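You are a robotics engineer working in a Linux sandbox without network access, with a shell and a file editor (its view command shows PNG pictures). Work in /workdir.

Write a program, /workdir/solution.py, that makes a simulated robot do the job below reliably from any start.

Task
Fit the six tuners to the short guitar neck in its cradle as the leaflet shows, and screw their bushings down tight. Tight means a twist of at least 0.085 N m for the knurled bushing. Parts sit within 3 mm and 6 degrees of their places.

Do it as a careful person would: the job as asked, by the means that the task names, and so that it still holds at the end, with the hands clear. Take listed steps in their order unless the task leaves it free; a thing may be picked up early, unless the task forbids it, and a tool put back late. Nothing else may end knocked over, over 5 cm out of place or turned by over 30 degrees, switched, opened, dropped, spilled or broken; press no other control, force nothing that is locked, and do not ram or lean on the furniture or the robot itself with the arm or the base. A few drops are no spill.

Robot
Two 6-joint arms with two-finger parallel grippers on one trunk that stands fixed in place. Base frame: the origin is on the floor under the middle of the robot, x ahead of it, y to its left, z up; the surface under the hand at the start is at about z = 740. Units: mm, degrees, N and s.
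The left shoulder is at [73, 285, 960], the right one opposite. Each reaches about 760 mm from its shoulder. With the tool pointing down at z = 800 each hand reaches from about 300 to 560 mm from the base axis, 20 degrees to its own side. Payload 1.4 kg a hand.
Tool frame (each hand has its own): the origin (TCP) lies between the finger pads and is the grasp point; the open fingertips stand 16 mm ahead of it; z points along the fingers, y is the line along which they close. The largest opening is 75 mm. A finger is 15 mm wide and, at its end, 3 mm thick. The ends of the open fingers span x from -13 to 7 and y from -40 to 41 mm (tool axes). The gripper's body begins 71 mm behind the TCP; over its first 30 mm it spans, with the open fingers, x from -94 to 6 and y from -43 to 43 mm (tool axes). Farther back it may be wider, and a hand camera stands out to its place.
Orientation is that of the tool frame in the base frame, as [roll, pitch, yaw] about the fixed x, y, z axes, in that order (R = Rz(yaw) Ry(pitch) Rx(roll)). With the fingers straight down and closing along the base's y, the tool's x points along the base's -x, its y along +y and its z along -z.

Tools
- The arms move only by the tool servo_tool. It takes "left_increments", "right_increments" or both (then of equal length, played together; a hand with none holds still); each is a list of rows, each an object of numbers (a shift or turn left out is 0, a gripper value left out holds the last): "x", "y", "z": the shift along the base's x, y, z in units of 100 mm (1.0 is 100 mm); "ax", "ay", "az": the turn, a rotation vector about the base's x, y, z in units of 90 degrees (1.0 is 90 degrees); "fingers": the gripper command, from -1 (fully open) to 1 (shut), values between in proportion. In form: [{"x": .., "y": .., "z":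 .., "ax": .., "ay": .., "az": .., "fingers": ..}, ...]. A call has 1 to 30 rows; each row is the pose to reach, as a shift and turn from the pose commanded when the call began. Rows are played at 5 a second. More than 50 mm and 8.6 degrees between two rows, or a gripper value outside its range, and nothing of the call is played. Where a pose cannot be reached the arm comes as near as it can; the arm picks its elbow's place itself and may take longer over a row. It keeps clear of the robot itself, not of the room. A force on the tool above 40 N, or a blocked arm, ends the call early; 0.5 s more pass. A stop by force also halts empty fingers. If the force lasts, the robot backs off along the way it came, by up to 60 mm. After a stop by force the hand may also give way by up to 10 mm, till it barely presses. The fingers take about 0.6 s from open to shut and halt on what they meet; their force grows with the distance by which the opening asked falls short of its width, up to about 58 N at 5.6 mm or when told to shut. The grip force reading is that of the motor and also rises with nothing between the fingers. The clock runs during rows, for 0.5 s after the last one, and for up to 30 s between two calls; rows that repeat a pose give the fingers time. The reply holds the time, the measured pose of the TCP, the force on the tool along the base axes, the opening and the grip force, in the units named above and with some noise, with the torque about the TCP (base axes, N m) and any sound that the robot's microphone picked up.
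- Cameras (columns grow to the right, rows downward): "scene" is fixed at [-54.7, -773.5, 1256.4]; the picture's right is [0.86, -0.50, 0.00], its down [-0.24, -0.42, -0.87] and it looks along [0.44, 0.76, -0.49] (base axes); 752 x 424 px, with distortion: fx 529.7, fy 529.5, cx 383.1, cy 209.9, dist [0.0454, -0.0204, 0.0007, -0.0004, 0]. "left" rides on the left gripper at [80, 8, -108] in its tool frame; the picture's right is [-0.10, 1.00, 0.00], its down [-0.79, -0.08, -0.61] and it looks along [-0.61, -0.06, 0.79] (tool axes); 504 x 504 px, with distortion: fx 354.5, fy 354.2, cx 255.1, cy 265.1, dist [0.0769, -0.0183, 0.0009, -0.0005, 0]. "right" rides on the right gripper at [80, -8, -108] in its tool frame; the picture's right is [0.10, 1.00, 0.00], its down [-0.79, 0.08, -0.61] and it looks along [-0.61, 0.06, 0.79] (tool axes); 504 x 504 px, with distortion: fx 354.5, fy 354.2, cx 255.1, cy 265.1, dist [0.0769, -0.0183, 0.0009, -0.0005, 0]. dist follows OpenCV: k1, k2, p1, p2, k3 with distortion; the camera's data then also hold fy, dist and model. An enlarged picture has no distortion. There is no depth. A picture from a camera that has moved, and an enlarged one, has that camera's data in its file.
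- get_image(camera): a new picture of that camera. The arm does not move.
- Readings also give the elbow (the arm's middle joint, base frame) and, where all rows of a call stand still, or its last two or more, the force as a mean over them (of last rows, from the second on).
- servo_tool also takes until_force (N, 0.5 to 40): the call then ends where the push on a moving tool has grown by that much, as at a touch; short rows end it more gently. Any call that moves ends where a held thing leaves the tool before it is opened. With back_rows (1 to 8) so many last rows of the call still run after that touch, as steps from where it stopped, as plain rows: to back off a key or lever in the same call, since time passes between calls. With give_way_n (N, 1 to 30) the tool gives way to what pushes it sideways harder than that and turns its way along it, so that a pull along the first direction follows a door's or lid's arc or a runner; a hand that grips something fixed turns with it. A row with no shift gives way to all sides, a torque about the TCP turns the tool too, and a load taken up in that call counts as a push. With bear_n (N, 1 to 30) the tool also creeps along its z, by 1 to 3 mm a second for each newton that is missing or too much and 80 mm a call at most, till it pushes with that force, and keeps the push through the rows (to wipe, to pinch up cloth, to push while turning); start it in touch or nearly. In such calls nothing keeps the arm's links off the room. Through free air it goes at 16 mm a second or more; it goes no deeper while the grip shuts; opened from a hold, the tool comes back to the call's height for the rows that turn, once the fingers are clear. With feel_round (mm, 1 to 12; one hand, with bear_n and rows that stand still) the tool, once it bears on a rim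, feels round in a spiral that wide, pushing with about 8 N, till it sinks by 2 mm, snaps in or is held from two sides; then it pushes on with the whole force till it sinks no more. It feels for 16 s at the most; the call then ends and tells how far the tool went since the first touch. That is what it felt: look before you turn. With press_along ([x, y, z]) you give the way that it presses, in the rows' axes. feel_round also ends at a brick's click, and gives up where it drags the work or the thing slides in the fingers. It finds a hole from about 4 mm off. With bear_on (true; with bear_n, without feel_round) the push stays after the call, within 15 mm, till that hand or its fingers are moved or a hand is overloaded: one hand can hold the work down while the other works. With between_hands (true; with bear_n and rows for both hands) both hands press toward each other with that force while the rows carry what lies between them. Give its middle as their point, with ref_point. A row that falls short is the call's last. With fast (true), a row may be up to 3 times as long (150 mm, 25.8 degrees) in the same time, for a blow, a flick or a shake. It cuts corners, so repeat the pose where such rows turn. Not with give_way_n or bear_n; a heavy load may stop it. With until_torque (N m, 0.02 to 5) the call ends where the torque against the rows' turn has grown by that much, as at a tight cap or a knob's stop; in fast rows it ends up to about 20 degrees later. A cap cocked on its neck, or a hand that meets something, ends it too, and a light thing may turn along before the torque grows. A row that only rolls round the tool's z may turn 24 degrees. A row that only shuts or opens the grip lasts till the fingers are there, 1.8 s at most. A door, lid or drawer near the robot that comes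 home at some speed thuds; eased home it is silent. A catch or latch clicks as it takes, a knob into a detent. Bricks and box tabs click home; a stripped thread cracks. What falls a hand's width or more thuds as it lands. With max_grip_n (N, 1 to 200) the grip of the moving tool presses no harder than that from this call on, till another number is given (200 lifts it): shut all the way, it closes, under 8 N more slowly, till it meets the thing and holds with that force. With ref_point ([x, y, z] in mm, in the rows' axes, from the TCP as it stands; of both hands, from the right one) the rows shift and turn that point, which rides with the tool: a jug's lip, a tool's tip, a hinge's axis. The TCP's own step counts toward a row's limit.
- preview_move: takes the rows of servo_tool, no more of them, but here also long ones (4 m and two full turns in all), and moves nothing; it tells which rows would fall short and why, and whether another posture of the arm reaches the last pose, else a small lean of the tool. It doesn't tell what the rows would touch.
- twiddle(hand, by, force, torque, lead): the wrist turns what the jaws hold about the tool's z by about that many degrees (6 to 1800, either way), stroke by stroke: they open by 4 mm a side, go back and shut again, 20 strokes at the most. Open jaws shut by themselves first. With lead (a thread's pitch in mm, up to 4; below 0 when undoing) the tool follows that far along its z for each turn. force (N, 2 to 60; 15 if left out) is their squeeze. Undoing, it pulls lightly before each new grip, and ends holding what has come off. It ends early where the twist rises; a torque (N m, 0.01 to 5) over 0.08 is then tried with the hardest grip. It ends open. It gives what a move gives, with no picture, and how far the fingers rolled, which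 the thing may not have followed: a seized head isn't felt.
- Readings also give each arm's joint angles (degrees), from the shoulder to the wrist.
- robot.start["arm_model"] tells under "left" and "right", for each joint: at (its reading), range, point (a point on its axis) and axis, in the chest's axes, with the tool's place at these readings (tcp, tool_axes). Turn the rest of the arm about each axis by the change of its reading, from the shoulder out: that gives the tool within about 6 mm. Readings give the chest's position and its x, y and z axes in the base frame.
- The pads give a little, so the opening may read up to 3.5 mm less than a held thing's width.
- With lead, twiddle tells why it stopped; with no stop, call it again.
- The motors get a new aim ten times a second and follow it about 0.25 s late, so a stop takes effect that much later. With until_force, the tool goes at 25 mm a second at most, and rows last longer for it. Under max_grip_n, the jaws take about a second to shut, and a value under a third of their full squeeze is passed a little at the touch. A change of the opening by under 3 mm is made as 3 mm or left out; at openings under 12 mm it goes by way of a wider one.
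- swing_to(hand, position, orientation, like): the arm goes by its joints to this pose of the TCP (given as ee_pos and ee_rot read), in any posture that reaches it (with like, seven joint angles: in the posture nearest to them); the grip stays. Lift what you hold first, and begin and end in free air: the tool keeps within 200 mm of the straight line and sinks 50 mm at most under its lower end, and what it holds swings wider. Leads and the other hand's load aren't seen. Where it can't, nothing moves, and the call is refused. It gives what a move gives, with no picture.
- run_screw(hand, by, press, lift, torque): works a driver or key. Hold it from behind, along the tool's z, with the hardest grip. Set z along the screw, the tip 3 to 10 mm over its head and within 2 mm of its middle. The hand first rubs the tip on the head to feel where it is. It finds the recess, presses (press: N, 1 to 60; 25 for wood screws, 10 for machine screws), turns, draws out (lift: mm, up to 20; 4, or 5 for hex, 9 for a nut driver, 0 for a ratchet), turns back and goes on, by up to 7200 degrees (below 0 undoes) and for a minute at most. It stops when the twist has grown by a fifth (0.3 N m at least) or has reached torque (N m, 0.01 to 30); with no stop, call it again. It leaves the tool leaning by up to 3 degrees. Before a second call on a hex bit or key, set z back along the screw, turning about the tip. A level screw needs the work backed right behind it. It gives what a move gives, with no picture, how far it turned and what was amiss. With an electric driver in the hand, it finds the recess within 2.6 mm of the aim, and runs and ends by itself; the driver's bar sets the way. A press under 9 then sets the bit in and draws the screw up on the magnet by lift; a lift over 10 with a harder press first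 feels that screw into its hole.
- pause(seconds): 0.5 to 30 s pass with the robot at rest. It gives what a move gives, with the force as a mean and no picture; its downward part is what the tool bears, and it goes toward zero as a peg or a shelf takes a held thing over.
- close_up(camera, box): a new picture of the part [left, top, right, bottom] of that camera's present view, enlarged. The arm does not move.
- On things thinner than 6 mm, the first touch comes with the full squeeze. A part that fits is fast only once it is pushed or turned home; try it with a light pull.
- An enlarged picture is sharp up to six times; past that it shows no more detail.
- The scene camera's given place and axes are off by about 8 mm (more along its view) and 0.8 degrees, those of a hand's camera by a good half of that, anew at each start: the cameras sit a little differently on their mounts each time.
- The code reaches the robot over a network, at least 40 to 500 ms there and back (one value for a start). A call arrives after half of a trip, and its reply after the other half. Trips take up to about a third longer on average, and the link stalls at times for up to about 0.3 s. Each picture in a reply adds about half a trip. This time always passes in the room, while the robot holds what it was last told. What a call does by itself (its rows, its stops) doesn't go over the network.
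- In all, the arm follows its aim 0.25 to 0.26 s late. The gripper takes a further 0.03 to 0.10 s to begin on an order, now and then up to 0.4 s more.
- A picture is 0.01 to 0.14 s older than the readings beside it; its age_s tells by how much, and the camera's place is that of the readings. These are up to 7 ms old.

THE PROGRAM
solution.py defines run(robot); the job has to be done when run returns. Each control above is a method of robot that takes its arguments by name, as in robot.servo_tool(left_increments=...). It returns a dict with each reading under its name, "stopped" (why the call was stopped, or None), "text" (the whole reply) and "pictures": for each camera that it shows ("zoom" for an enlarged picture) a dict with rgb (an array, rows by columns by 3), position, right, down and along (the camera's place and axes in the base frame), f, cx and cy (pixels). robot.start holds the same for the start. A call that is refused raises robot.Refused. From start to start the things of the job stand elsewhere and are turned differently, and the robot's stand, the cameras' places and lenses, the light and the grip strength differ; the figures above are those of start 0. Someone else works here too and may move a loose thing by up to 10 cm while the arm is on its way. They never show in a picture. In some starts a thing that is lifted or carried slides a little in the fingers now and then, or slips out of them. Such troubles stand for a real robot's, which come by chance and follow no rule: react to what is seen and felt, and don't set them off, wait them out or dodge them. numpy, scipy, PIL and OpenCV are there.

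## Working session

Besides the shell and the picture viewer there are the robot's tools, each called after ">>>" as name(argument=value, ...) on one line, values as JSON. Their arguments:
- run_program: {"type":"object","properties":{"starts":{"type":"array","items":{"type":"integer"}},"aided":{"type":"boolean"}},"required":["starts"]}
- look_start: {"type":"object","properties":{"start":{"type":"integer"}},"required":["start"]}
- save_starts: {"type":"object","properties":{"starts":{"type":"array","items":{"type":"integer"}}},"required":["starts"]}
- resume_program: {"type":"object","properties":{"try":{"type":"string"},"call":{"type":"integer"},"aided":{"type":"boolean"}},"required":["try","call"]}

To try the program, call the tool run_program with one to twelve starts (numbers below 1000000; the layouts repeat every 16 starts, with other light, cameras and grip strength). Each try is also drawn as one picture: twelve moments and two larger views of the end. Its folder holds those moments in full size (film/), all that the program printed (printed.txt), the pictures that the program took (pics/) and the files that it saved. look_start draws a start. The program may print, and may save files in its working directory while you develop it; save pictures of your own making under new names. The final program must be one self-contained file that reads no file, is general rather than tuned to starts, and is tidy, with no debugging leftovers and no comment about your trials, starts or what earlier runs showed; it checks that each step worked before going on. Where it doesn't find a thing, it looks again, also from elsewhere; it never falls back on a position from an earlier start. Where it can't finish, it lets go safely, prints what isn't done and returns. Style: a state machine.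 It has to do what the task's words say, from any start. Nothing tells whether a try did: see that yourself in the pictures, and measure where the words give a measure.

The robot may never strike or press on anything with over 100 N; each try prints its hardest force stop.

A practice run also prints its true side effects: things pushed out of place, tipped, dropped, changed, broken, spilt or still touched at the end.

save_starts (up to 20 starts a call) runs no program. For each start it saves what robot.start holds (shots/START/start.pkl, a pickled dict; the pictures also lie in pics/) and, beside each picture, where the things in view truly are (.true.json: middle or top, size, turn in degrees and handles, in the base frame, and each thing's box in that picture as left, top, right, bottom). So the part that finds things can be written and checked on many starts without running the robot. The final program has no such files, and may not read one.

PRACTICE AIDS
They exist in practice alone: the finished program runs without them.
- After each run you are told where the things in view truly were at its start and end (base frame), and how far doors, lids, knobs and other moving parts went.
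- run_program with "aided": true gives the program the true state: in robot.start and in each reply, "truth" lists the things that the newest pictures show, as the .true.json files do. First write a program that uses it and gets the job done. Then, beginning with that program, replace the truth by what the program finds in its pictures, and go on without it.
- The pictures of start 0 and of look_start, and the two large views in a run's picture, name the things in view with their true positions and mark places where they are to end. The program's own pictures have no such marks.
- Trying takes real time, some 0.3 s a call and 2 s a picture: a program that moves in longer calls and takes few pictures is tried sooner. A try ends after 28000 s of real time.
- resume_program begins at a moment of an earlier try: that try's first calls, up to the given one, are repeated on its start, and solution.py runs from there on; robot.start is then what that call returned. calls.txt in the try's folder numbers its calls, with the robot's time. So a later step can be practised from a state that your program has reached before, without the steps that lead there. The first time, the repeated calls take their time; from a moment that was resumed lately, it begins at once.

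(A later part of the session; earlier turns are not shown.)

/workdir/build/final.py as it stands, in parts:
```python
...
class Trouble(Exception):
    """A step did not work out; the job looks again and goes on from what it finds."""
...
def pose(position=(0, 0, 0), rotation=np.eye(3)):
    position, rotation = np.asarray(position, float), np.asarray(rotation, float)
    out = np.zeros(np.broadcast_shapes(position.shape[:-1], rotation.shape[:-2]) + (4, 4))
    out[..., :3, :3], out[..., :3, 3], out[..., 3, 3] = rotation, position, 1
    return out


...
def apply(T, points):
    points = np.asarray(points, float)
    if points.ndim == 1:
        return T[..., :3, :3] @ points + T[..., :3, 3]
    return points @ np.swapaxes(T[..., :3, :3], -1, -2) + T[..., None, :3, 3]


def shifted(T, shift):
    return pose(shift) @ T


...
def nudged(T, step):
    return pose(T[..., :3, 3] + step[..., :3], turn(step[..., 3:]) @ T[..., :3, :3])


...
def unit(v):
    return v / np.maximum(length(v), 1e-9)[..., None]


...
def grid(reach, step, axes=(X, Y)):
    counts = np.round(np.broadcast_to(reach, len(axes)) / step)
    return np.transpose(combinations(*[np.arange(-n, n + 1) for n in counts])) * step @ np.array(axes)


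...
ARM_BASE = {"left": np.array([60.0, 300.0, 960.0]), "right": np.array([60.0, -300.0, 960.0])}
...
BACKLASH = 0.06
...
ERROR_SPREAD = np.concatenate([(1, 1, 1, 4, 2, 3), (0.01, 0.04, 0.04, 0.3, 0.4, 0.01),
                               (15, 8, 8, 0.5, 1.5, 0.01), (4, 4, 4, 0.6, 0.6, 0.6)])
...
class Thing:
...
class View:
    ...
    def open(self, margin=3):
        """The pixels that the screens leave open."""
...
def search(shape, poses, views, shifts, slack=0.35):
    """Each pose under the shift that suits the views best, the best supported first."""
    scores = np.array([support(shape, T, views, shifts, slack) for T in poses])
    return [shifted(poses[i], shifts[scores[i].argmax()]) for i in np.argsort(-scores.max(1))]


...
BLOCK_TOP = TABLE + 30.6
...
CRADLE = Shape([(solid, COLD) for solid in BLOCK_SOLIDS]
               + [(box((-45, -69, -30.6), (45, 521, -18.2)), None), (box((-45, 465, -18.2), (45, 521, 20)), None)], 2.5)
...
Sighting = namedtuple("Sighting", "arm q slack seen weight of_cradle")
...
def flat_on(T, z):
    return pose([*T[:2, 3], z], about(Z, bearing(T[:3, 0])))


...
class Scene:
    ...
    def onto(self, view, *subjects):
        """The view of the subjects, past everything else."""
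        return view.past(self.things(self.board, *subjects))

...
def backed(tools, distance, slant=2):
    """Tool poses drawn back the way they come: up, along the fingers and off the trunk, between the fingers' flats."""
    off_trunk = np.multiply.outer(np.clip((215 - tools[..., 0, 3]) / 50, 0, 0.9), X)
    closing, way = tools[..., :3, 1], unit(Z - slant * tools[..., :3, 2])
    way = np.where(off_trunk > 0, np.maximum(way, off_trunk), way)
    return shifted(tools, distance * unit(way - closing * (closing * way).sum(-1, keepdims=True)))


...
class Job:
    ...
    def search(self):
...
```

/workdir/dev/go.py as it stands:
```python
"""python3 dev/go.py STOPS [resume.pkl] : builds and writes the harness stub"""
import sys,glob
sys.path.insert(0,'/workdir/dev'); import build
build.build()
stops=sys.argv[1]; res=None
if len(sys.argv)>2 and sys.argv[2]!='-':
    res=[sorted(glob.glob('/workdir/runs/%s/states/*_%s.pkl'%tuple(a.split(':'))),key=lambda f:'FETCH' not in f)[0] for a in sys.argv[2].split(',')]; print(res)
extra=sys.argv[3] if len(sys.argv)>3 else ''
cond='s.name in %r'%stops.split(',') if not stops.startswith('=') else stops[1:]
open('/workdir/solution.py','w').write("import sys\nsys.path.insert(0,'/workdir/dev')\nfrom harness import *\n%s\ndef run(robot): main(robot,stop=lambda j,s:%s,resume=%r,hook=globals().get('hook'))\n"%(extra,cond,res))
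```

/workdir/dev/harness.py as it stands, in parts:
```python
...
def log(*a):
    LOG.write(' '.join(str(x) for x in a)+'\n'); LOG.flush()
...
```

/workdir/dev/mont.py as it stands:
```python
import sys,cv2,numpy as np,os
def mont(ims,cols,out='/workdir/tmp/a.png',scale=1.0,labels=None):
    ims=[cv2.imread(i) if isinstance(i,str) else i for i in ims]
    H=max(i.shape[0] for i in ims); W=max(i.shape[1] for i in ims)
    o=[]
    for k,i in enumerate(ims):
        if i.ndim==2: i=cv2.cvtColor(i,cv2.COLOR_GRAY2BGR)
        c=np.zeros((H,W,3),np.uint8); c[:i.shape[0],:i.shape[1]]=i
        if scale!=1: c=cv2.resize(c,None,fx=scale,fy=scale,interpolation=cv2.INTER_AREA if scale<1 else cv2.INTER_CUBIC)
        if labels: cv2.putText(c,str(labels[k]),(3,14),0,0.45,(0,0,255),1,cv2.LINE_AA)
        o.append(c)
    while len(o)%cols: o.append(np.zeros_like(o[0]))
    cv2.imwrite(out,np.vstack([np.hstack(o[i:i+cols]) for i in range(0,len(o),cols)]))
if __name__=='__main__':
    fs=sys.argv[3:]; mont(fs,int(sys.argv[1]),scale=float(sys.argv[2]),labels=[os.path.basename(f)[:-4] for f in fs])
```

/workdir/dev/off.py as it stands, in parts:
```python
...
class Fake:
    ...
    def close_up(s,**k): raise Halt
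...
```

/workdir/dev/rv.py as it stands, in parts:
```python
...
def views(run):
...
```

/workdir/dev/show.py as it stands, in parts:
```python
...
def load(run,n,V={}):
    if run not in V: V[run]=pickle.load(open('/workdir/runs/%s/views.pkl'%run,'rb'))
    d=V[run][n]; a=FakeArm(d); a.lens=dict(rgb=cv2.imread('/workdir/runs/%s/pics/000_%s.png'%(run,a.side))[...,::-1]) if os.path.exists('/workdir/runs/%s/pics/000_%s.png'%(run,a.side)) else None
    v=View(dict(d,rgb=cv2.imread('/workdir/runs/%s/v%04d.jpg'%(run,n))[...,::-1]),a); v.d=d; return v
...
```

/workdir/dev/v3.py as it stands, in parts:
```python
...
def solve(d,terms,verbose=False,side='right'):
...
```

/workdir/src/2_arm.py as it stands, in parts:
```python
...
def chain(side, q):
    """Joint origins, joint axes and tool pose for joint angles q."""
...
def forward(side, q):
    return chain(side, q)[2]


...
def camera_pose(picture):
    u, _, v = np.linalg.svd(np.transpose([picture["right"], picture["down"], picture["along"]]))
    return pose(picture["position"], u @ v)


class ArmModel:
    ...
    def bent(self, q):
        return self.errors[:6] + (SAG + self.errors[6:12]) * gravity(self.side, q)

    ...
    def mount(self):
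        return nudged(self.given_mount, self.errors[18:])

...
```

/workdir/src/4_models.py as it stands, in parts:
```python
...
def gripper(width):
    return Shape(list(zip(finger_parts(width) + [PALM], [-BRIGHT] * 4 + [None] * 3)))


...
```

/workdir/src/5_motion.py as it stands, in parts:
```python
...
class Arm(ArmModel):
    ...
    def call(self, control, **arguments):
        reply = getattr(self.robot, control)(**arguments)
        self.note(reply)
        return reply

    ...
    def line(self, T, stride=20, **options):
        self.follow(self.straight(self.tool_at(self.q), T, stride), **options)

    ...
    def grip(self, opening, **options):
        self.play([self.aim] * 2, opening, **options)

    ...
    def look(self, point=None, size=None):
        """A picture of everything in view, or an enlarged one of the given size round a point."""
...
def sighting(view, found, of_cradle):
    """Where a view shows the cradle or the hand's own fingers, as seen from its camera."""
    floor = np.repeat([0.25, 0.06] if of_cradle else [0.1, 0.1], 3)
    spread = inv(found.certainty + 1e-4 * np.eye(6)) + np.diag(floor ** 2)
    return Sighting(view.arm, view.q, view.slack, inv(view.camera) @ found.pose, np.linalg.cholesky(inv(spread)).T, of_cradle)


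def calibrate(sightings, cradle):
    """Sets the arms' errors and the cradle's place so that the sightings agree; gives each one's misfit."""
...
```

```bash
cd /workdir; cat solution.py; cat runs/051*/log.txt | head -60; cat dev/dv.py dev/off.py dev/m.py dev/show.py
```

```text
import sys
sys.path.insert(0,'/workdir/dev')
from harness import *
import harness
harness.VERBOSE=2
def hook(j,s):
    j.troubles=0
    def before(a,o,**k):
        if o==0:
            p=harness.SPY.start["pictures"]["scene"]; c=apply(inv(camera_pose(p)),a.tool()[:3,3]); u=p["f"]*c[:2]/c[2]+[p["cx"],p["cy"]]; log("q",a.q,"uv",u)
            r=harness.SPY.close_up(camera="scene",box=[int(u[0]-45),int(u[1]-30),int(u[0]+45),int(u[1]+30)]); cv2.imwrite("side%d.png"%harness.SPY.n,r["pictures"]["zoom"]["rgb"][...,::-1])
    wrap(Arm,"grip",None,before)
def run(robot): main(robot,stop=lambda j,s:s.name in("FINISH","SCREW","LAY_NECK") or j.troubles>0,resume=['/workdir/runs/047_start13/states/FETCH_517.pkl'],hook=globals().get('hook'))
resume /workdir/runs/047_start13/states/FETCH_517.pkl 2.3236973278556707
== FETCH [517 t=893 real=0 pics=0]
  stock v0 right parts 12 dropped []
  sight True v1 B0.89 [ 757.5 -302.3  736.8] t0.5 b0 moved [-2.3  0.1  0.9] | bush[759, -302, 746] y-97 t0
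  take cost 12.3 right w 13 [ 747.6 -302.3  752.4] t125.4 b-180 q [-0. 87. 27. 14. -1. -4.]
       line None by [ 20.8   0.6 -34.2] err [-0.3  1.   0.1  0.1 -0.1  0. ] F [-9.93 -0.02  2.17]
  track BUSHING True v2 B0.90 [ 759.  -302.7  736.9] t0.4 b0 moved [ 1.5 -0.3  0.1 -0.1 -0.   0. ]
       line None by [ 8.6 -1.1 -9.6] err [-0.2 -0.4  1.4  0.2 -0.1 -0.1] F [-10.1    0.01   2.34]
       creep None by [ 3.8  0.4 -6.2] err [-3.  -0.2 -7.3  0.1  1.3 -0. ] F [1.37 0.23 0.34]
  track BUSHING True v3 B0.83 [ 762.2 -304.3  736.9] t0.6 b0 moved [ 3.2 -1.7 -0.  -0.   0.2 -0. ]
       creep None by [ 2.8 -1.3  2.5] err [-1.4  0.8  1.2  0.1 -0.2 -0. ] F [-3.16  0.    1.94]
PRINT Trouble in FETCH: 'scene'
Traceback (most recent call last):
  File "/workdir/build/final.py", line 1694, in run
    state = getattr(self, state.value)()
  File "/workdir/dev/harness.py", line 16, in g
    r=f(*a,**k)
  File "/workdir/build/final.py", line 1830, in fetch
    self.take(choice, 75)
    ~~~~~~~~~^^^^^^^^^^^^
  File "/workdir/dev/harness.py", line 16, in g
    r=f(*a,**k)
  File "/workdir/build/final.py", line 1852, in take
    arm.grip(0)
    ~~~~~~~~^^^
  File "/workdir/dev/harness.py", line 15, in g
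    b=before(*a,**k) if before else None
      ~~~~~~^^^^^^^^
  File "solution.py", line 10, in before
    p=harness.SPY.start["pictures"]["scene"]; c=apply(inv(camera_pose(p)),a.tool()[:3,3]); u=p["f"]*c[:2]/c[2]+[p["cx"],p["cy"]]; log("q",a.q,"uv",u)
      ~~~~~~~~~~~~~~~~~~~~~~~~~~~~~^^^^^^^^^
KeyError: 'scene'

== RECOVER [526 t=915 real=19 pics=4]
END [526 t=915 real=19 pics=4]
"""dev helpers around the built program"""
import sys,time,pickle,os,cv2,numpy as np
sys.path[:0]=['/workdir/build','/workdir/dev']
import final as F
from final import *
np.set_printoptions(precision=2,suppress=True,linewidth=200)
class Spy:
    """wraps the robot: counts calls, keeps the truth, prints stops"""
    def __init__(s,robot): s.r=robot; s.start=robot.start; s.Refused=robot.Refused; s.n=0; s.truth=robot.start.get('truth',[]); s.known={}; s.last=robot.start; s.t0=time.time(); s.npic=0
    def __getattr__(s,name):
        def f(**kw):
            r=getattr(s.r,name)(**kw); s.n+=1
            if 'clock' in r: s.last=r
            if r['pictures']: s.truth=r.get('truth',[]); s.npic+=1
            head=r['text'].split('clock')[0].strip()
            if 'clock' in r and (r['stopped'] or head): print('   [%d] %s stopped=%s | %s'%(s.n,name,r['stopped'],head[:250]))
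            for l in r['text'].split('\n'):
                if 'sound' in l or ('out of reach' in l and l not in head): print('   [%d]'%s.n,l[:250])
            return r
        return f
    def stamp(s): return '[%d t=%.0f real=%.0f pics=%d]'%(s.n,s.last['clock'],time.time()-s.t0,s.npic)
def overlay(view,items,scale=1):
    im=cv2.resize(np.ascontiguousarray(view.rgb[...,::-1]),None,fx=scale,fy=scale,interpolation=cv2.INTER_CUBIC)
    for shape,T in items:
        idx,px,n,col=view.edges(shape,T)
        for p,c in zip(px,col): cv2.circle(im,tuple(((p+.5)*scale*16-8).astype(int)),12,(0,0,255) if c.any() else (0,255,0),-1,cv2.LINE_AA,4)
    return im
def pack(v,**kw):
    return dict(png=cv2.imencode('.png',v.rgb)[1],f=v.f,cx=v.centre[0],cy=v.centre[1],side=v.arm.side,q=v.q,slack=v.slack,width=v.width,errors=v.arm.errors.copy(),mount=v.arm.given_mount,**kw)
class FakeArm(ArmModel):
    def __init__(s,d): s.side=d['side']; s.errors=d['errors']; s.given_mount=d['mount']; s.q=d['q']; s.slack=d['slack']; s.width=d['width']
def unpack(d,errors=None,run=None):
    a=FakeArm(d)
    if run: a.lens=dict(rgb=cv2.imread(run+'/pics/000_%s.png'%a.side)[...,::-1])
    if errors is not None: a.errors=errors
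    v=View(dict(d,rgb=cv2.imdecode(d['png'],1)),a); v.d=d; return v
from mont import mont
"""offline: load a saved state with a kinematic stand-in for the robot"""
from harness import *
import harness
class Halt(Exception): pass
class Fake:
    Refused=Halt
    def __init__(s): s.job=None; s.n=0; s.rows=[]
    def servo_tool(s,**k):
        out=dict(stopped=None,text='',pictures={})
        for a in s.job.arms:
            T=forward(a.side,a.aim); w=a.width
            if a.side+'_increments' in k:
                R=k[a.side+'_increments']; st=np.array([[r[c] for c in('x','y','z','ax','ay','az')] for r in R])*np.repeat([100,90],3)
                Ts=nudged(T,st); q=inverse(a.side,Ts); s.rows.append(q); T=Ts[-1]
                if 'fingers' in R[-1]: w=37.5*(1-R[-1]['fingers'])
            out.update({a.side+'_ee_pos':T[:3,3],a.side+'_ee_rot':Rotation.from_matrix(T[:3,:3]).as_euler('xyz',degrees=True),a.side+'_gripper_width':w,a.side+'_wrist_force':np.zeros(3),a.side+'_wrist_torque':np.zeros(3)})
        return out
    def close_up(s,**k): raise Halt
def state(run,call):
    harness.SPY=Fake(); f=glob.glob('/workdir/runs/%s/states/*_%s.pkl'%(run,call))[0]
    job,name=Unpick(open(f,'rb')).load(); harness.SPY.job=job; return job,name
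def step(job,name):
    try: return getattr(job,State[name].value)()
    except Halt: pass
"""python3 dev/m.py run:n run:n ... : best fits of several runs' views -> tmp/a.png"""
from show import *
ims=[]
for a in sys.argv[1:]:
    run,n=a.split(':'); run=glob_run=run if '_' in run else None; v=load(run,int(n)); im=overlay(v,[]); fs=v.d['fits']
    for k in dict.fromkeys(f[0] for f in fs):
        f=max([f for f in fs if f[0]==k],key=lambda f:f[2])
        if k and (k not in('TUNER','BUSHING') or f[2]>.5):
            idx,px,_,col=screens(v,f).edges(getattr(F,k),f[1])
            for p,c in zip(px,col): cv2.circle(im,tuple((p*16).astype(int)),12,(0,0,255) if k!='BUSHING' else (0,255,0),-1,cv2.LINE_AA,4)
    cv2.putText(im,a,(5,22),0,.8,(0,255,255),2); ims.append(cv2.resize(im,(504,504)))
c=min(len(ims),4 if len(ims)>6 else 3 if len(ims)!=4 else 2); ims+=[ims[0]*0]*(-len(ims)%c); out=np.vstack([np.hstack(ims[i:i+c]) for i in range(0,len(ims),c)])
if c>2: out=cv2.resize(out,None,fx=1280/out.shape[1],fy=1280/out.shape[1],interpolation=cv2.INTER_AREA)
cv2.imwrite('/workdir/tmp/a.png',out)
"""python3 dev/show.py run n[,n..] [KINDS] : views with best fits -> tmp/a.png"""
from dv import *
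def load(run,n,V={}):
    if run not in V: V[run]=pickle.load(open('/workdir/runs/%s/views.pkl'%run,'rb'))
    d=V[run][n]; a=FakeArm(d); a.lens=dict(rgb=cv2.imread('/workdir/runs/%s/pics/000_%s.png'%(run,a.side))[...,::-1]) if os.path.exists('/workdir/runs/%s/pics/000_%s.png'%(run,a.side)) else None
    v=View(dict(d,rgb=cv2.imread('/workdir/runs/%s/v%04d.jpg'%(run,n))[...,::-1]),a); v.d=d; return v
def screens(v,f): return v.past([Thing(getattr(F,n),T) for n,T in f[3] if n and hasattr(F,n)])
if __name__=='__main__':
    ims=[]; mode=sys.argv[3] if len(sys.argv)>3 else 'both'
    for n in map(int,sys.argv[2].split(',')):
        v=load(sys.argv[1],n); raw=overlay(v,[]); im=raw.copy()
        if mode!='raw':
            fs=v.d['fits']; print(n,[(f[0],round(f[2],2),f[1][:3,3].round(1),round(tilt(f[1]))) for f in fs][-6:])
            for k in dict.fromkeys(f[0] for f in fs):
                f=max([f for f in fs if f[0]==k],key=lambda f:f[2])
                if k:
                    idx,px,_,col=screens(v,f).edges(getattr(F,k),f[1])
                    for p,c in zip(px,col): cv2.circle(im,tuple((p*16).astype(int)),14,(0,0,255) if c.any() else (0,255,0),-1,cv2.LINE_AA,4)
        cv2.putText(im,str(n),(5,18),0,.6,(0,255,255),2)
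        ims+=[raw,im] if mode=='both' else [im]
    ims=[cv2.resize(i,(504,504)) for i in ims]; c=min(len(ims),4 if len(ims)>6 else 3 if len(ims)!=4 else 2)
    ims+=[ims[0]*0]*(-len(ims)%c); out=np.vstack([np.hstack(ims[i:i+c]) for i in range(0,len(ims),c)])
    if c>2: out=cv2.resize(out,None,fx=1280/out.shape[1],fy=1280/out.shape[1],interpolation=cv2.INTER_AREA)
    cv2.imwrite('/workdir/tmp/a.png',out)
```

```bash
cd /workdir; cat > tmp/x.txt <<'EOF'
import harness
harness.VERBOSE=2
def hook(j,s):
    j.troubles=0
    def take(self,choice,size):
        _, thing, arm, grip_, tool = choice
        grasp = inv(thing.pose) @ tool
        def free(tag):
            v=arm.look(apply(thing.pose @ grasp, TIP * Z), size); v=self.scene.onto(v,thing)
            sight=unit(thing.middle-v.eye)
            T=search(BUSHING,[shifted(thing.pose,k*sight) for k in range(-4,17,2)],[v],grid(5,.5,v.camera[:3,:2].T),.5)[0]
            f=fit(BUSHING,T,[v],(9,9,9,1,1,1),(1,.7,.5,.4,.3))
            log(tag,"v%d"%v.n,"q",arm.q,"sup %.2f"%f.support,"pos",f.pose[:3,3],"head in tool",apply(inv(v.tool)@f.pose,HEAD),"want",apply(inv(grasp),HEAD),"F",arm.force)
        free("hover")
        for d in (18,10,5,0):
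            arm.line(backed(tool,d),stride=4,hold=2); free("at %d"%d)
            arm.call("pause",seconds=4); free("  later")
        r=arm.robot.get_image(camera="scene"); p=r["pictures"]["scene"]; c=apply(inv(camera_pose(p)),arm.tool()[:3,3]); u=p["f"]*c[:2]/c[2]+[p["cx"],p["cy"]]; log("uv",u)
        try:
            r=arm.robot.close_up(camera="scene",box=[int(u[0]-45),int(u[1]-30),int(u[0]+45),int(u[1]+30)]); cv2.imwrite("side.png",r["pictures"]["zoom"]["rgb"][...,::-1])
        except Exception as e: log(e)
        arm.grip(0); log("width",arm.width); free("gripped")
        raise Trouble("end")
    Job.take=take
EOF
python3 dev/go.py '=s.name in("FINISH","SCREW","LAY_NECK") or j.troubles>0' 047_start13:517 "$(cat tmp/x.txt)"
```

```text
['/workdir/runs/047_start13/states/FETCH_517.pkl']
```

>>> resume_program(try="047_start13", call=517, aided=true)

```text
start 13: the program ran to its end; ended at 936 s after 24 calls; force stops 0; side effects: tn bush0 is still touched; picture: runs/052_start13/film.png
truly, at the start (base frame, mm): short guitar neck middle [566.0, 180.0, 753.0], turned -97.0 degrees; sealed tuner middle [367.0, -169.0, 769.0], turned 37.0 degrees; sealed tuner middle [708.0, -308.0, 760.0], turned 125.0 degrees; sealed tuner middle [437.0, -260.0, 769.0], turned 180.0 degrees; sealed tuner middle [498.0, -284.0, 769.0], turned 72.0 degrees; sealed tuner middle [328.0, -80.0, 760.0], turned 35.0 degrees; sealed tuner middle [631.0, -204.0, 760.0], turned -63.0 degrees; knurled bushing middle [759.0, -302.0, 746.0], turned -97.0 degrees; knurled bushing middle [293.0, -283.0, 746.0], turned -34.0 degrees; knurled bushing middle [492.0, -236.0, 755.0], turned -32.0 degrees; knurled bushing middle [456.0, -154.0, 746.0], turned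 -42.0 degrees; knurled bushing middle [517.0, -144.0, 746.0], turned -85.0 degrees; knurled bushing middle [606.0, -253.0, 746.0], turned -61.0 degrees; neck cradle middle [417.0, 170.0, 765.0], turned -90.0 degrees; red plug middle [519.0, -600.0, 746.0], turned 90.0 degrees; red patch lead middle [539.0, -517.0, 743.0]
truly, at the end (base frame, mm): short guitar neck middle [416.0, 163.0, 790.0], turned -90.0 degrees; sealed tuner middle [378.0, -55.0, 785.0], turned 90.0 degrees; sealed tuner middle [456.0, -54.0, 785.0], turned -90.0 degrees; sealed tuner middle [378.0, -96.0, 785.0], turned 90.0 degrees; sealed tuner middle [378.0, -13.0, 785.0], turned 91.0 degrees; sealed tuner middle [456.0, -96.0, 785.0], turned -90.0 degrees; sealed tuner middle [456.0, -13.0, 785.0], turned -91.0 degrees; knurled bushing middle [761.0, -303.0, 747.0], turned -69.0 degrees; knurled bushing middle [393.0, -55.0, 798.0], turned -77.0 degrees; knurled bushing middle [393.0, -96.0, 798.0], turned -75.0 degrees; knurled bushing middle [441.0, -54.0, 798.0], turned -27.0 degrees; knurled bushing middle [441.0, -12.0, 798.0], turned -72.0 degrees; knurled bushing middle [441.0, -96.0, 798.0], turned -1.0 degrees; yellow patch lead middle [703.0, -516.0, 743.0]; blue patch lead middle [621.0, -516.0, 743.0]; tuner board middle [457.0, -235.0, 749.0], turned -90.0 degrees
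Trouble in FETCH: end
[541 t=936 real=38 pics=14]
```

```bash
cd /workdir; cat runs/052*/log.txt; cd dev; python3 show.py 052_start13 2,3,5,7,9,11 raw
```

```text
resume /workdir/runs/047_start13/states/FETCH_517.pkl 2.3236973278556707
== FETCH [517 t=893 real=0 pics=0]
  stock v0 right parts 12 dropped []
  sight True v1 B0.89 [ 757.6 -301.6  737. ] t0.4 b0 moved [-2.5  0.1  0.9] | bush[759, -302, 746] y-97 t0
hover v2 q [-0.15 67.35 55.87  5.28 -0.59 -4.16] sup 0.89 pos [ 757.83 -301.65  736.94] head in tool [21.    1.25 65.94] want [ 0.   0.  12.2] F [-8.2  -0.04  1.63]
       line None by [ 20.4   0.9 -34. ] err [-0.7 -0.   0.8 -0.1 -0.1 -0. ] F [-10.04  -0.16   2.25]
at 18 v3 q [-0.12 78.22 41.62  8.5  -0.7  -3.81] sup 0.89 pos [ 760.01 -301.62  736.85] head in tool [ 4.63  0.31 32.08] want [ 0.   0.  12.2] F [-10.04  -0.16   2.25]
  later v4 q [-0.11 78.25 41.58  8.49 -0.71 -3.8 ] sup 0.89 pos [ 759.97 -301.65  736.9 ] head in tool [ 4.62  0.05 31.91] want [ 0.   0.  12.2] F [-8.36 -0.07  2.06]
       line None by [ 5.1  0.  -7.1] err [ 0.4  0.3  0.6 -0.1 -0.1  0. ] F [-10.51  -0.44   1.68]
at 10 v5 q [-0.05 81.98 35.39 10.93 -0.63 -3.86] sup 0.85 pos [ 761.11 -301.61  736.57] head in tool [ 2.31 -0.16 24.58] want [ 0.   0.  12.2] F [-10.51  -0.44   1.68]
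  later v6 q [-0.03 82.03 35.31 10.95 -0.62 -3.85] sup 0.87 pos [ 767.33 -301.32  735.57] head in tool [-0.5  -0.04 30.17] want [ 0.   0.  12.2] F [-8.55 -0.12  2.05]
       line None by [ 2.2 -0.4 -4.5] err [ 1.   0.1  1.8 -0.1 -0.  -0. ] F [-3.1  -0.15  1.66]
at 5 v7 q [-0.09 84.71 30.47 13.13 -0.71 -3.83] sup 0.87 pos [ 763.24 -302.18  736.2 ] head in tool [ 0.82 -0.58 21.86] want [ 0.   0.  12.2] F [-3.1  -0.15  1.66]
  later v8 q [-0.08 84.76 30.48 13.19 -0.71 -3.82] sup 0.86 pos [ 763.35 -302.24  736.34] head in tool [-0.35 -0.72 21.65] want [ 0.   0.  12.2] F [-0.33 -0.03  1.18]
       line None by [ 2.2 -0.1 -4.5] err [-2.   0.2 -1.5 -0.1  0.6  0. ] F [-1.02 -0.66  1.27]
at 0 v9 q [-0.06 87.18 26.61 15.12 -0.68 -3.82] sup 0.91 pos [ 767.54 -302.09  735.97] head in tool [-7.4  -0.7  21.19] want [ 0.   0.  12.2] F [-1.02 -0.66  1.27]
  later v10 q [-0.05 87.19 26.69 15.1  -0.68 -3.81] sup 0.92 pos [ 767.12 -302.19  736.18] head in tool [-8.07 -0.87 20.55] want [ 0.   0.  12.2] F [0.88 0.02 0.92]
uv [591.31 294.22]
    grip 0 w0.0 err [-3.  -0.  -2.9] F [-1.92 -0.37  1.64]
width 0.0
gripped v11 q [-0.05 86.64 27.91 14.33 -0.48 -3.9 ] sup 0.74 pos [ 758.47 -302.64  737.44] head in tool [-4.26 -0.69 13.03] want [ 0.   0.  12.2] F [-1.92 -0.37  1.64]
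PRINT Trouble in FETCH: end
== RECOVER [541 t=936 real=38 pics=14]
END [541 t=936 real=38 pics=14]
```

View /workdir/tmp/a.png

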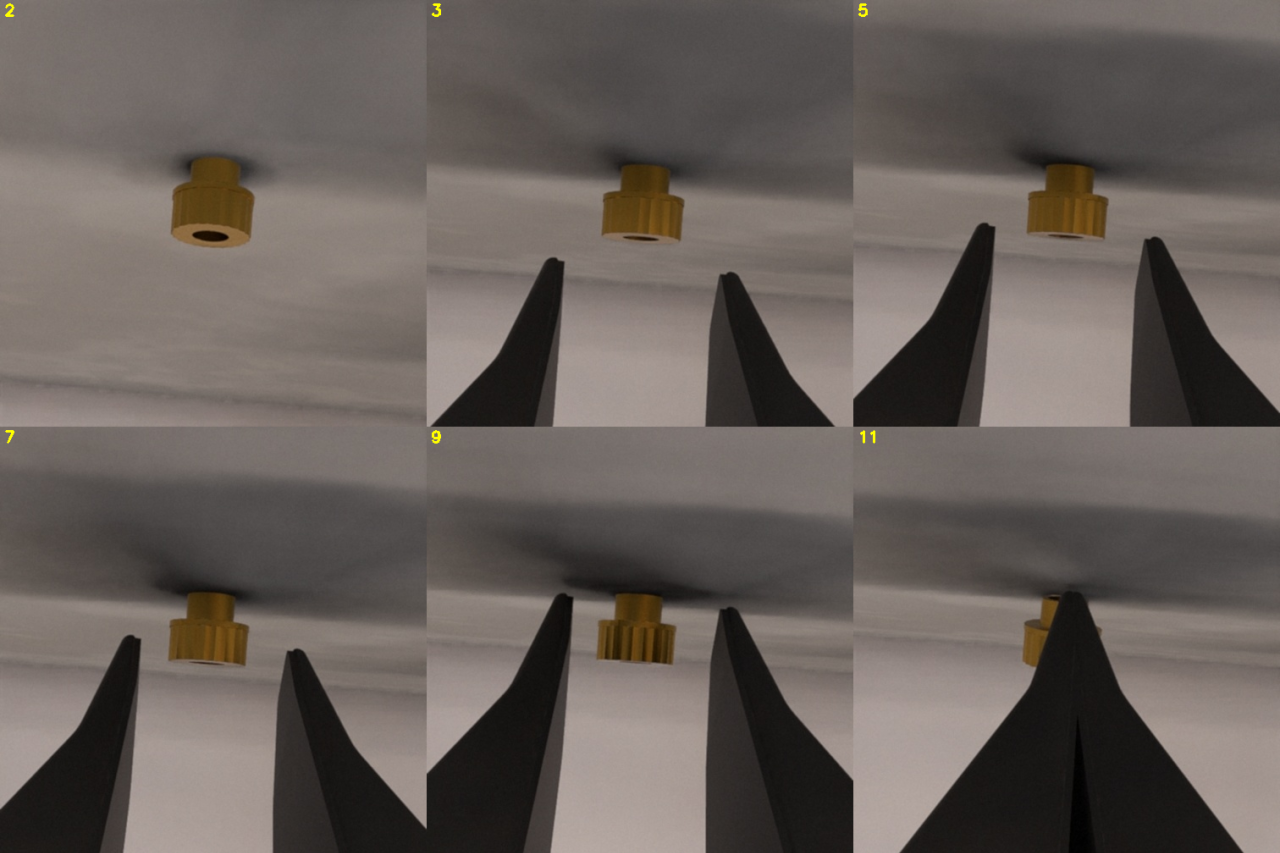

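View /workdir/runs/052_start13/side.png

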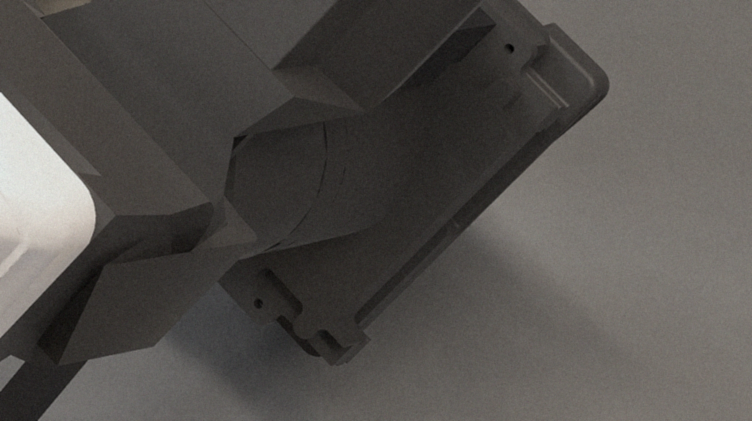

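```bash
cd /workdir
cat > dev/a1.py <<'EOF'
"""collect calibration sightings of the 047 runs"""
from show import *
import glob
out={}
for run in sorted(glob.glob('/workdir/runs/047_*')):
    run=run.split('/')[-1]; V=pickle.load(open('/workdir/runs/%s/views.pkl'%run,'rb')); S=[]
    for n,d in enumerate(V[:45]):
        names=[f[0] for f in d['fits']]
        if 'NECK' in names or 'BOARD' in names: break
        if not names or n==0: continue
        v=load(run,n); f=d['fits'][-1]
        if f[0]=='CRADLE' and f[2]>.4:
            found=fit(CRADLE,f[1],[v],(10,10,10,4,4,4),(.5,.5)); S.append(sighting(v,found,True)._replace(arm=d['side']))
        elif f[0] is None and f[2]>.3:
            v.screens=[]; found=fit(gripper(v.width),f[1],[v],(6,6,6,1,1,1),(.5,.5)); S.append(sighting(v,found,False)._replace(arm=d['side']))
    out[run]=dict(S=[tuple(s) for s in S],mounts={d['side']:d['mount'] for d in V},errors={d['side']:d['errors'] for d in V[n:]},cradle=[f[1] for d in V[:n] for f in d['fits'] if f[0]=='CRADLE'][-1])
    print(run,len(S),{k:e[12:17].round(1) for k,e in out[run]['errors'].items()})
pickle.dump(out,open('/workdir/tmp/cal047.pkl','wb'))
EOF
cd dev; time python3 a1.py
```

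```text
047_start1 30 {'right': array([-2. ,  0.4, -1.9, -0.1, -0.4]), 'left': array([-8.1, -1.1, -0.9,  0.4, -0.9])}
047_start10 30 {'right': array([ 7.8,  0.7, -3.6, -0. , -1.1]), 'left': array([-7.3, -2.5, -2.2, -0. , -1.3])}
047_start11 30 {'right': array([-0.7, -0.2, -4.3,  0.2, -1.2]), 'left': array([ 9.6,  2.4, -4. ,  0.2, -1.3])}
047_start13 30 {'right': array([-14.5,  -0.2,  -1.7,  -0.1,  -0.8]), 'left': array([ 1.9, -1.6, -2.9,  0.2, -1.2])}
047_start14 30 {'right': array([-1.4,  0.5, -3.5, -0. , -0.9]), 'left': array([10.3, -2.4, -4.3, -0.2, -0.8])}
047_start2 30 {'right': array([-13.1,  -5. ,  -1.3,   0.1,  -0.8]), 'left': array([-10.6,  -3.9,  -3.2,  -0.1,  -0.4])}
047_start3 30 {'right': array([-2.4, -0.9, -4.2,  0. , -0.4]), 'left': array([ 6.3,  2.8, -4.9,  0.1, -0.3])}
047_start4 30 {'right': array([-20. ,   1.8,  -1.6,   0.3,  -0.7]), 'left': array([-8.3,  0.9, -2.1,  0.1, -0.3])}
047_start5 30 {'right': array([24.9, -3.3, -6.4,  0.2, -1.4]), 'left': array([-7.9, -4.3, -2.9, -0.3, -0.8])}
047_start6 30 {'right': array([-4.5,  1.6,  0.6, -0.2, -0.5]), 'left': array([ 5.5,  0.9, -5.2,  0. , -0.9])}
047_start8 30 {'right': array([ 2.5,  1. , -4.7,  0.2, -0.4]), 'left': array([ 8.3,  2.3, -5.5,  0.4, -1.1])}
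047_start9 30 {'right': array([ 7.5,  2. , -6.5,  0. , -0.8]), 'left': array([15. ,  0.6, -5.7,  0.2, -0.9])}
real	0m14.008s
user	0m13.070s
sys	0m0.846s
```

```bash
cd /workdir; cat > dev/a2.py <<'EOF'
from dv import *
from scipy.optimize import least_squares
D=pickle.load(open('/workdir/tmp/cal047.pkl','rb'))
def jac(side,q):
    o,a,T=chain(side,q); return np.swapaxes(np.concatenate([np.cross(a,T[...,None,:3,3]-o)/1000,a],-1),-1,-2)
def corr(side,q,shift,lam):
    J=jac(side,q); Jt=np.swapaxes(J,-1,-2)
    return np.degrees((Jt@np.linalg.solve(J@Jt+lam**2*np.eye(6),np.broadcast_to(np.r_[shift/1000,0,0,0],J.shape[:-1])[...,None]))[...,0])
def make(kind,lam=.01):
    class M(ArmModel):
        def __init__(s,side,mount): s.side=side; s.given_mount=mount; s.errors=np.zeros(len(ERROR_SPREAD))
        if kind!='A':
            def tool_at(s,q,slack=0):
                q=np.asarray(q,float); e=s.errors; b=s.bent(q)
                st=nudged(pose(ARM_BASE[s.side]),np.r_[0,0,0,e[15:18]])@pose(-ARM_BASE[s.side])
                c=corr(s.side,q+(b if kind=='Bt' else 0),e[12:15],lam)
                return (np.eye(4) if kind=='Bn' else st)@forward(s.side,q+b+c-BACKLASH*slack)
    return M
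def cal(d,M):
    arms={k:M(k,m) for k,m in d['mounts'].items()}
    S=[Sighting(arms[s[0]],*s[1:]) for s in d['S']]; S.sort(key=lambda s:s.arm.side)
    c=Thing(CRADLE,flat_on(d['cradle'],BLOCK_TOP))
    for _ in range(3): m=calibrate(S,c)
    return arms,m,c
if __name__=='__main__':
  for kind,lam in(('A',0),('B',.01),('B',.02),('B',.04),('Bt',.01),('Bn',.01)):
    R=[]
    for run,d in D.items():
        arms,m,c=cal(d,make(kind,lam)); R.append((np.minimum(m,8)**2).sum()+sum(((a.errors/ERROR_SPREAD)**2).sum() for a in arms.values()))
    print(kind,lam,np.round(R),round(sum(R)))
EOF
cd dev; time python3 a2.py
```

```text
A 0 [351. 477. 459. 415. 377. 358. 384. 450. 594. 513. 310. 358.] 5047
B 0.01 [350. 481. 458. 419. 376. 352. 380. 439. 514. 511. 308. 352.] 4940
B 0.02 [351. 487. 457. 416. 376. 346. 380. 450. 503. 512. 308. 353.] 4938
B 0.04 [356. 503. 458. 430. 380. 361. 380. 495. 477. 515. 311. 352.] 5019
Bt 0.01 [352. 478. 455. 415. 375. 355. 386. 443. 570. 514. 312. 370.] 5026
Bn 0.01 [628. 858. 665. 651. 496. 438. 419. 515. 712. 657. 583. 625.] 7248
real	1m59.684s
user	1m59.680s
sys	0m0.104s
```

```bash
cd /workdir; cat > dev/a3.py <<'EOF'
from a2 import *
from show import load
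d=D['047_start13']; V=[load('052_start13',n) for n in range(2,11)]+[load('051_start13',n) for n in (2,3)]
rel=[]
for v in V:
    T0=v.d['fits'][-1][1]; sight=unit(T0[:3,3]-v.eye)
    f=max([fit(BUSHING,search(BUSHING,[shifted(T0,k*sight)],[v],grid(3,.5,v.camera[:3,:2].T),.5)[0],[v],(9,9,9,1,1,1),(.7,.5,.4,.3)) for k in range(-8,13,4)],key=lambda f:f.support)
    rel.append(inv(v.camera)@f.pose)
for kind,lam in(('A',0),('B',.005),('B',.01),('B',.015),('B',.02),('B',.04)):
    arms,m,c=cal(d,make(kind,lam)); a=arms['right']; print(kind,lam,a.errors[12:17])
    print(np.array([np.r_[v.q[2],(a.tool_at(v.q,v.slack)@a.mount()@r)[[0,2],3]] for v,r in zip(V,rel)]).T)
EOF
cd dev; time python3 a3.py
```

```text
Traceback (most recent call last):
  File "/workdir/dev/a3.py", line 6, in <module>
    T0=v.d['fits'][-1][1]; sight=unit(T0[:3,3]-v.eye)
       ~~~~~~~~~~~^^^^
IndexError: list index out of range

real	0m1.065s
user	0m1.070s
sys	0m0.101s
```

```bash
cd /workdir/dev; sed -i "s/T0=v.d\['fits'\]\[-1\]\[1\];/T0=pose([760,-302,736.7]);/; s/grid(3,.5/grid(6,.5/; s/range(-8,13,4)/range(-4,13,2)/" a3.py; time python3 a3.py
```

```text
A 0 [-14.44  -0.16  -1.72  -0.12  -0.83]
[[ 55.87  41.62  41.58  35.39  35.31  30.47  30.48  26.61  26.69  41.42  20.12]
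 [757.7  759.83 759.87 760.46 760.26 763.48 763.03 767.03 766.97 760.05 771.71]
 [736.94 736.85 736.88 736.65 736.75 736.13 736.35 735.98 736.16 736.73 736.1 ]]
B 0.005 [-13.51   1.75  -1.08  -0.18  -0.81]
[[ 55.87  41.62  41.58  35.39  35.31  30.47  30.48  26.61  26.69  41.42  20.12]
 [756.62 757.28 757.31 756.17 755.93 756.31 755.86 755.26 755.33 757.46 734.48]
 [737.05 737.15 737.18 737.09 737.19 736.77 737.   737.04 737.22 737.04 739.15]]
B 0.01 [-13.81   1.44  -1.14  -0.17  -0.82]
[[ 55.87  41.62  41.58  35.39  35.31  30.47  30.48  26.61  26.69  41.42  20.12]
 [756.57 757.49 757.52 756.8  756.57 757.87 757.42 758.87 758.88 757.68 758.32]
 [737.03 737.1  737.14 737.02 737.12 736.64 736.87 736.74 736.92 737.   737.25]]
B 0.015 [-14.25   0.91  -1.24  -0.16  -0.83]
[[ 55.87  41.62  41.58  35.39  35.31  30.47  30.48  26.61  26.69  41.42  20.12]
 [756.56 757.9  757.93 757.81 757.59 760.04 759.59 763.11 763.06 758.1  771.37]
 [736.99 737.03 737.06 736.9  737.   736.44 736.67 736.36 736.54 736.92 736.2 ]]
B 0.02 [-14.75   0.16  -1.39  -0.14  -0.85]
[[ 55.87  41.62  41.58  35.39  35.31  30.47  30.48  26.61  26.69  41.42  20.12]
 [756.7  758.58 758.62 759.17 758.97 762.48 762.03 767.   766.92 758.79 777.53]
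 [736.93 736.92 736.95 736.74 736.84 736.2  736.43 735.99 736.17 736.81 735.65]]
B 0.04 [-13.03  -2.7   -2.25  -0.07  -0.9 ]
[[ 55.87  41.62  41.58  35.39  35.31  30.47  30.48  26.61  26.69  41.42  20.12]
 [762.06 765.78 765.82 767.79 767.61 772.36 771.9  777.39 777.3  766.04 784.68]
 [736.48 736.12 736.16 735.79 735.89 735.13 735.35 734.79 734.96 736.   734.68]]
real	0m12.617s
user	0m12.693s
sys	0m0.224s
```

```bash
cd /workdir; cat dev/ed.py dev/build.py; grep -n "gravity\|\.bent\|stand()\|JOINT_LOW" src/*.py
```

```text
def edit(p,*pairs):
    p='/workdir/src/'+p+'.py'; s=open(p).read()
    for a,b in pairs:
        assert s.count(a)==1,(p,a,s.count(a))
        s=s.replace(a,b)
    open(p,'w').write(s)
def span(p,a,b,new):
    p='/workdir/src/'+p+'.py'; s=open(p).read(); assert s.count(a)==1,(a,s.count(a)); i=s.index(a); j=s.index(b,i) if b else len(s); open(p,'w').write(s[:i]+new+s[j:])
import glob
def build():
    text=''.join(open(f).read().rstrip('\n')+'\n\n\n' for f in sorted(glob.glob('/workdir/src/*.py'))).rstrip('\n')+'\n'
    open('/workdir/build/final.py','w').write(text); return text
if __name__=='__main__': print(len(build().split('\n')),'lines')
src/2_arm.py:4:JOINT_LOW = np.array([-148, -88, 16.5, -88, -88, -118])
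src/2_arm.py:56:def gravity(side, q):
src/2_arm.py:97:        return self.errors[:6] + (SAG + self.errors[6:12]) * gravity(self.side, q)
src/2_arm.py:103:        return self.stand() @ forward(self.side, q + self.bent(q) - BACKLASH * slack)
src/2_arm.py:113:        q = inverse(self.side, inv(self.stand()) @ T)
src/2_arm.py:114:        return q - self.bent(q - self.bent(q))
src/2_arm.py:118:        q = np.array([self.joints(T), inverse(self.side, T), inverse(self.side, inv(self.stand()) @ T)])
src/2_arm.py:119:        return np.minimum(q - JOINT_LOW, JOINT_HIGH - q).min((0, -1))
src/5_motion.py:47:        aims = np.clip(aims, JOINT_LOW - [0, 0, 2, 0, 0, 0] + 0.3, JOINT_HIGH - 0.3)
src/5_motion.py:128:        limits = np.minimum(JOINT_LOW + 2, start), np.maximum(JOINT_HIGH - 2, start)
src/8_planning.py:23:        good[good] = ((q > JOINT_LOW) & (q < JOINT_HIGH)).all(-1)
```

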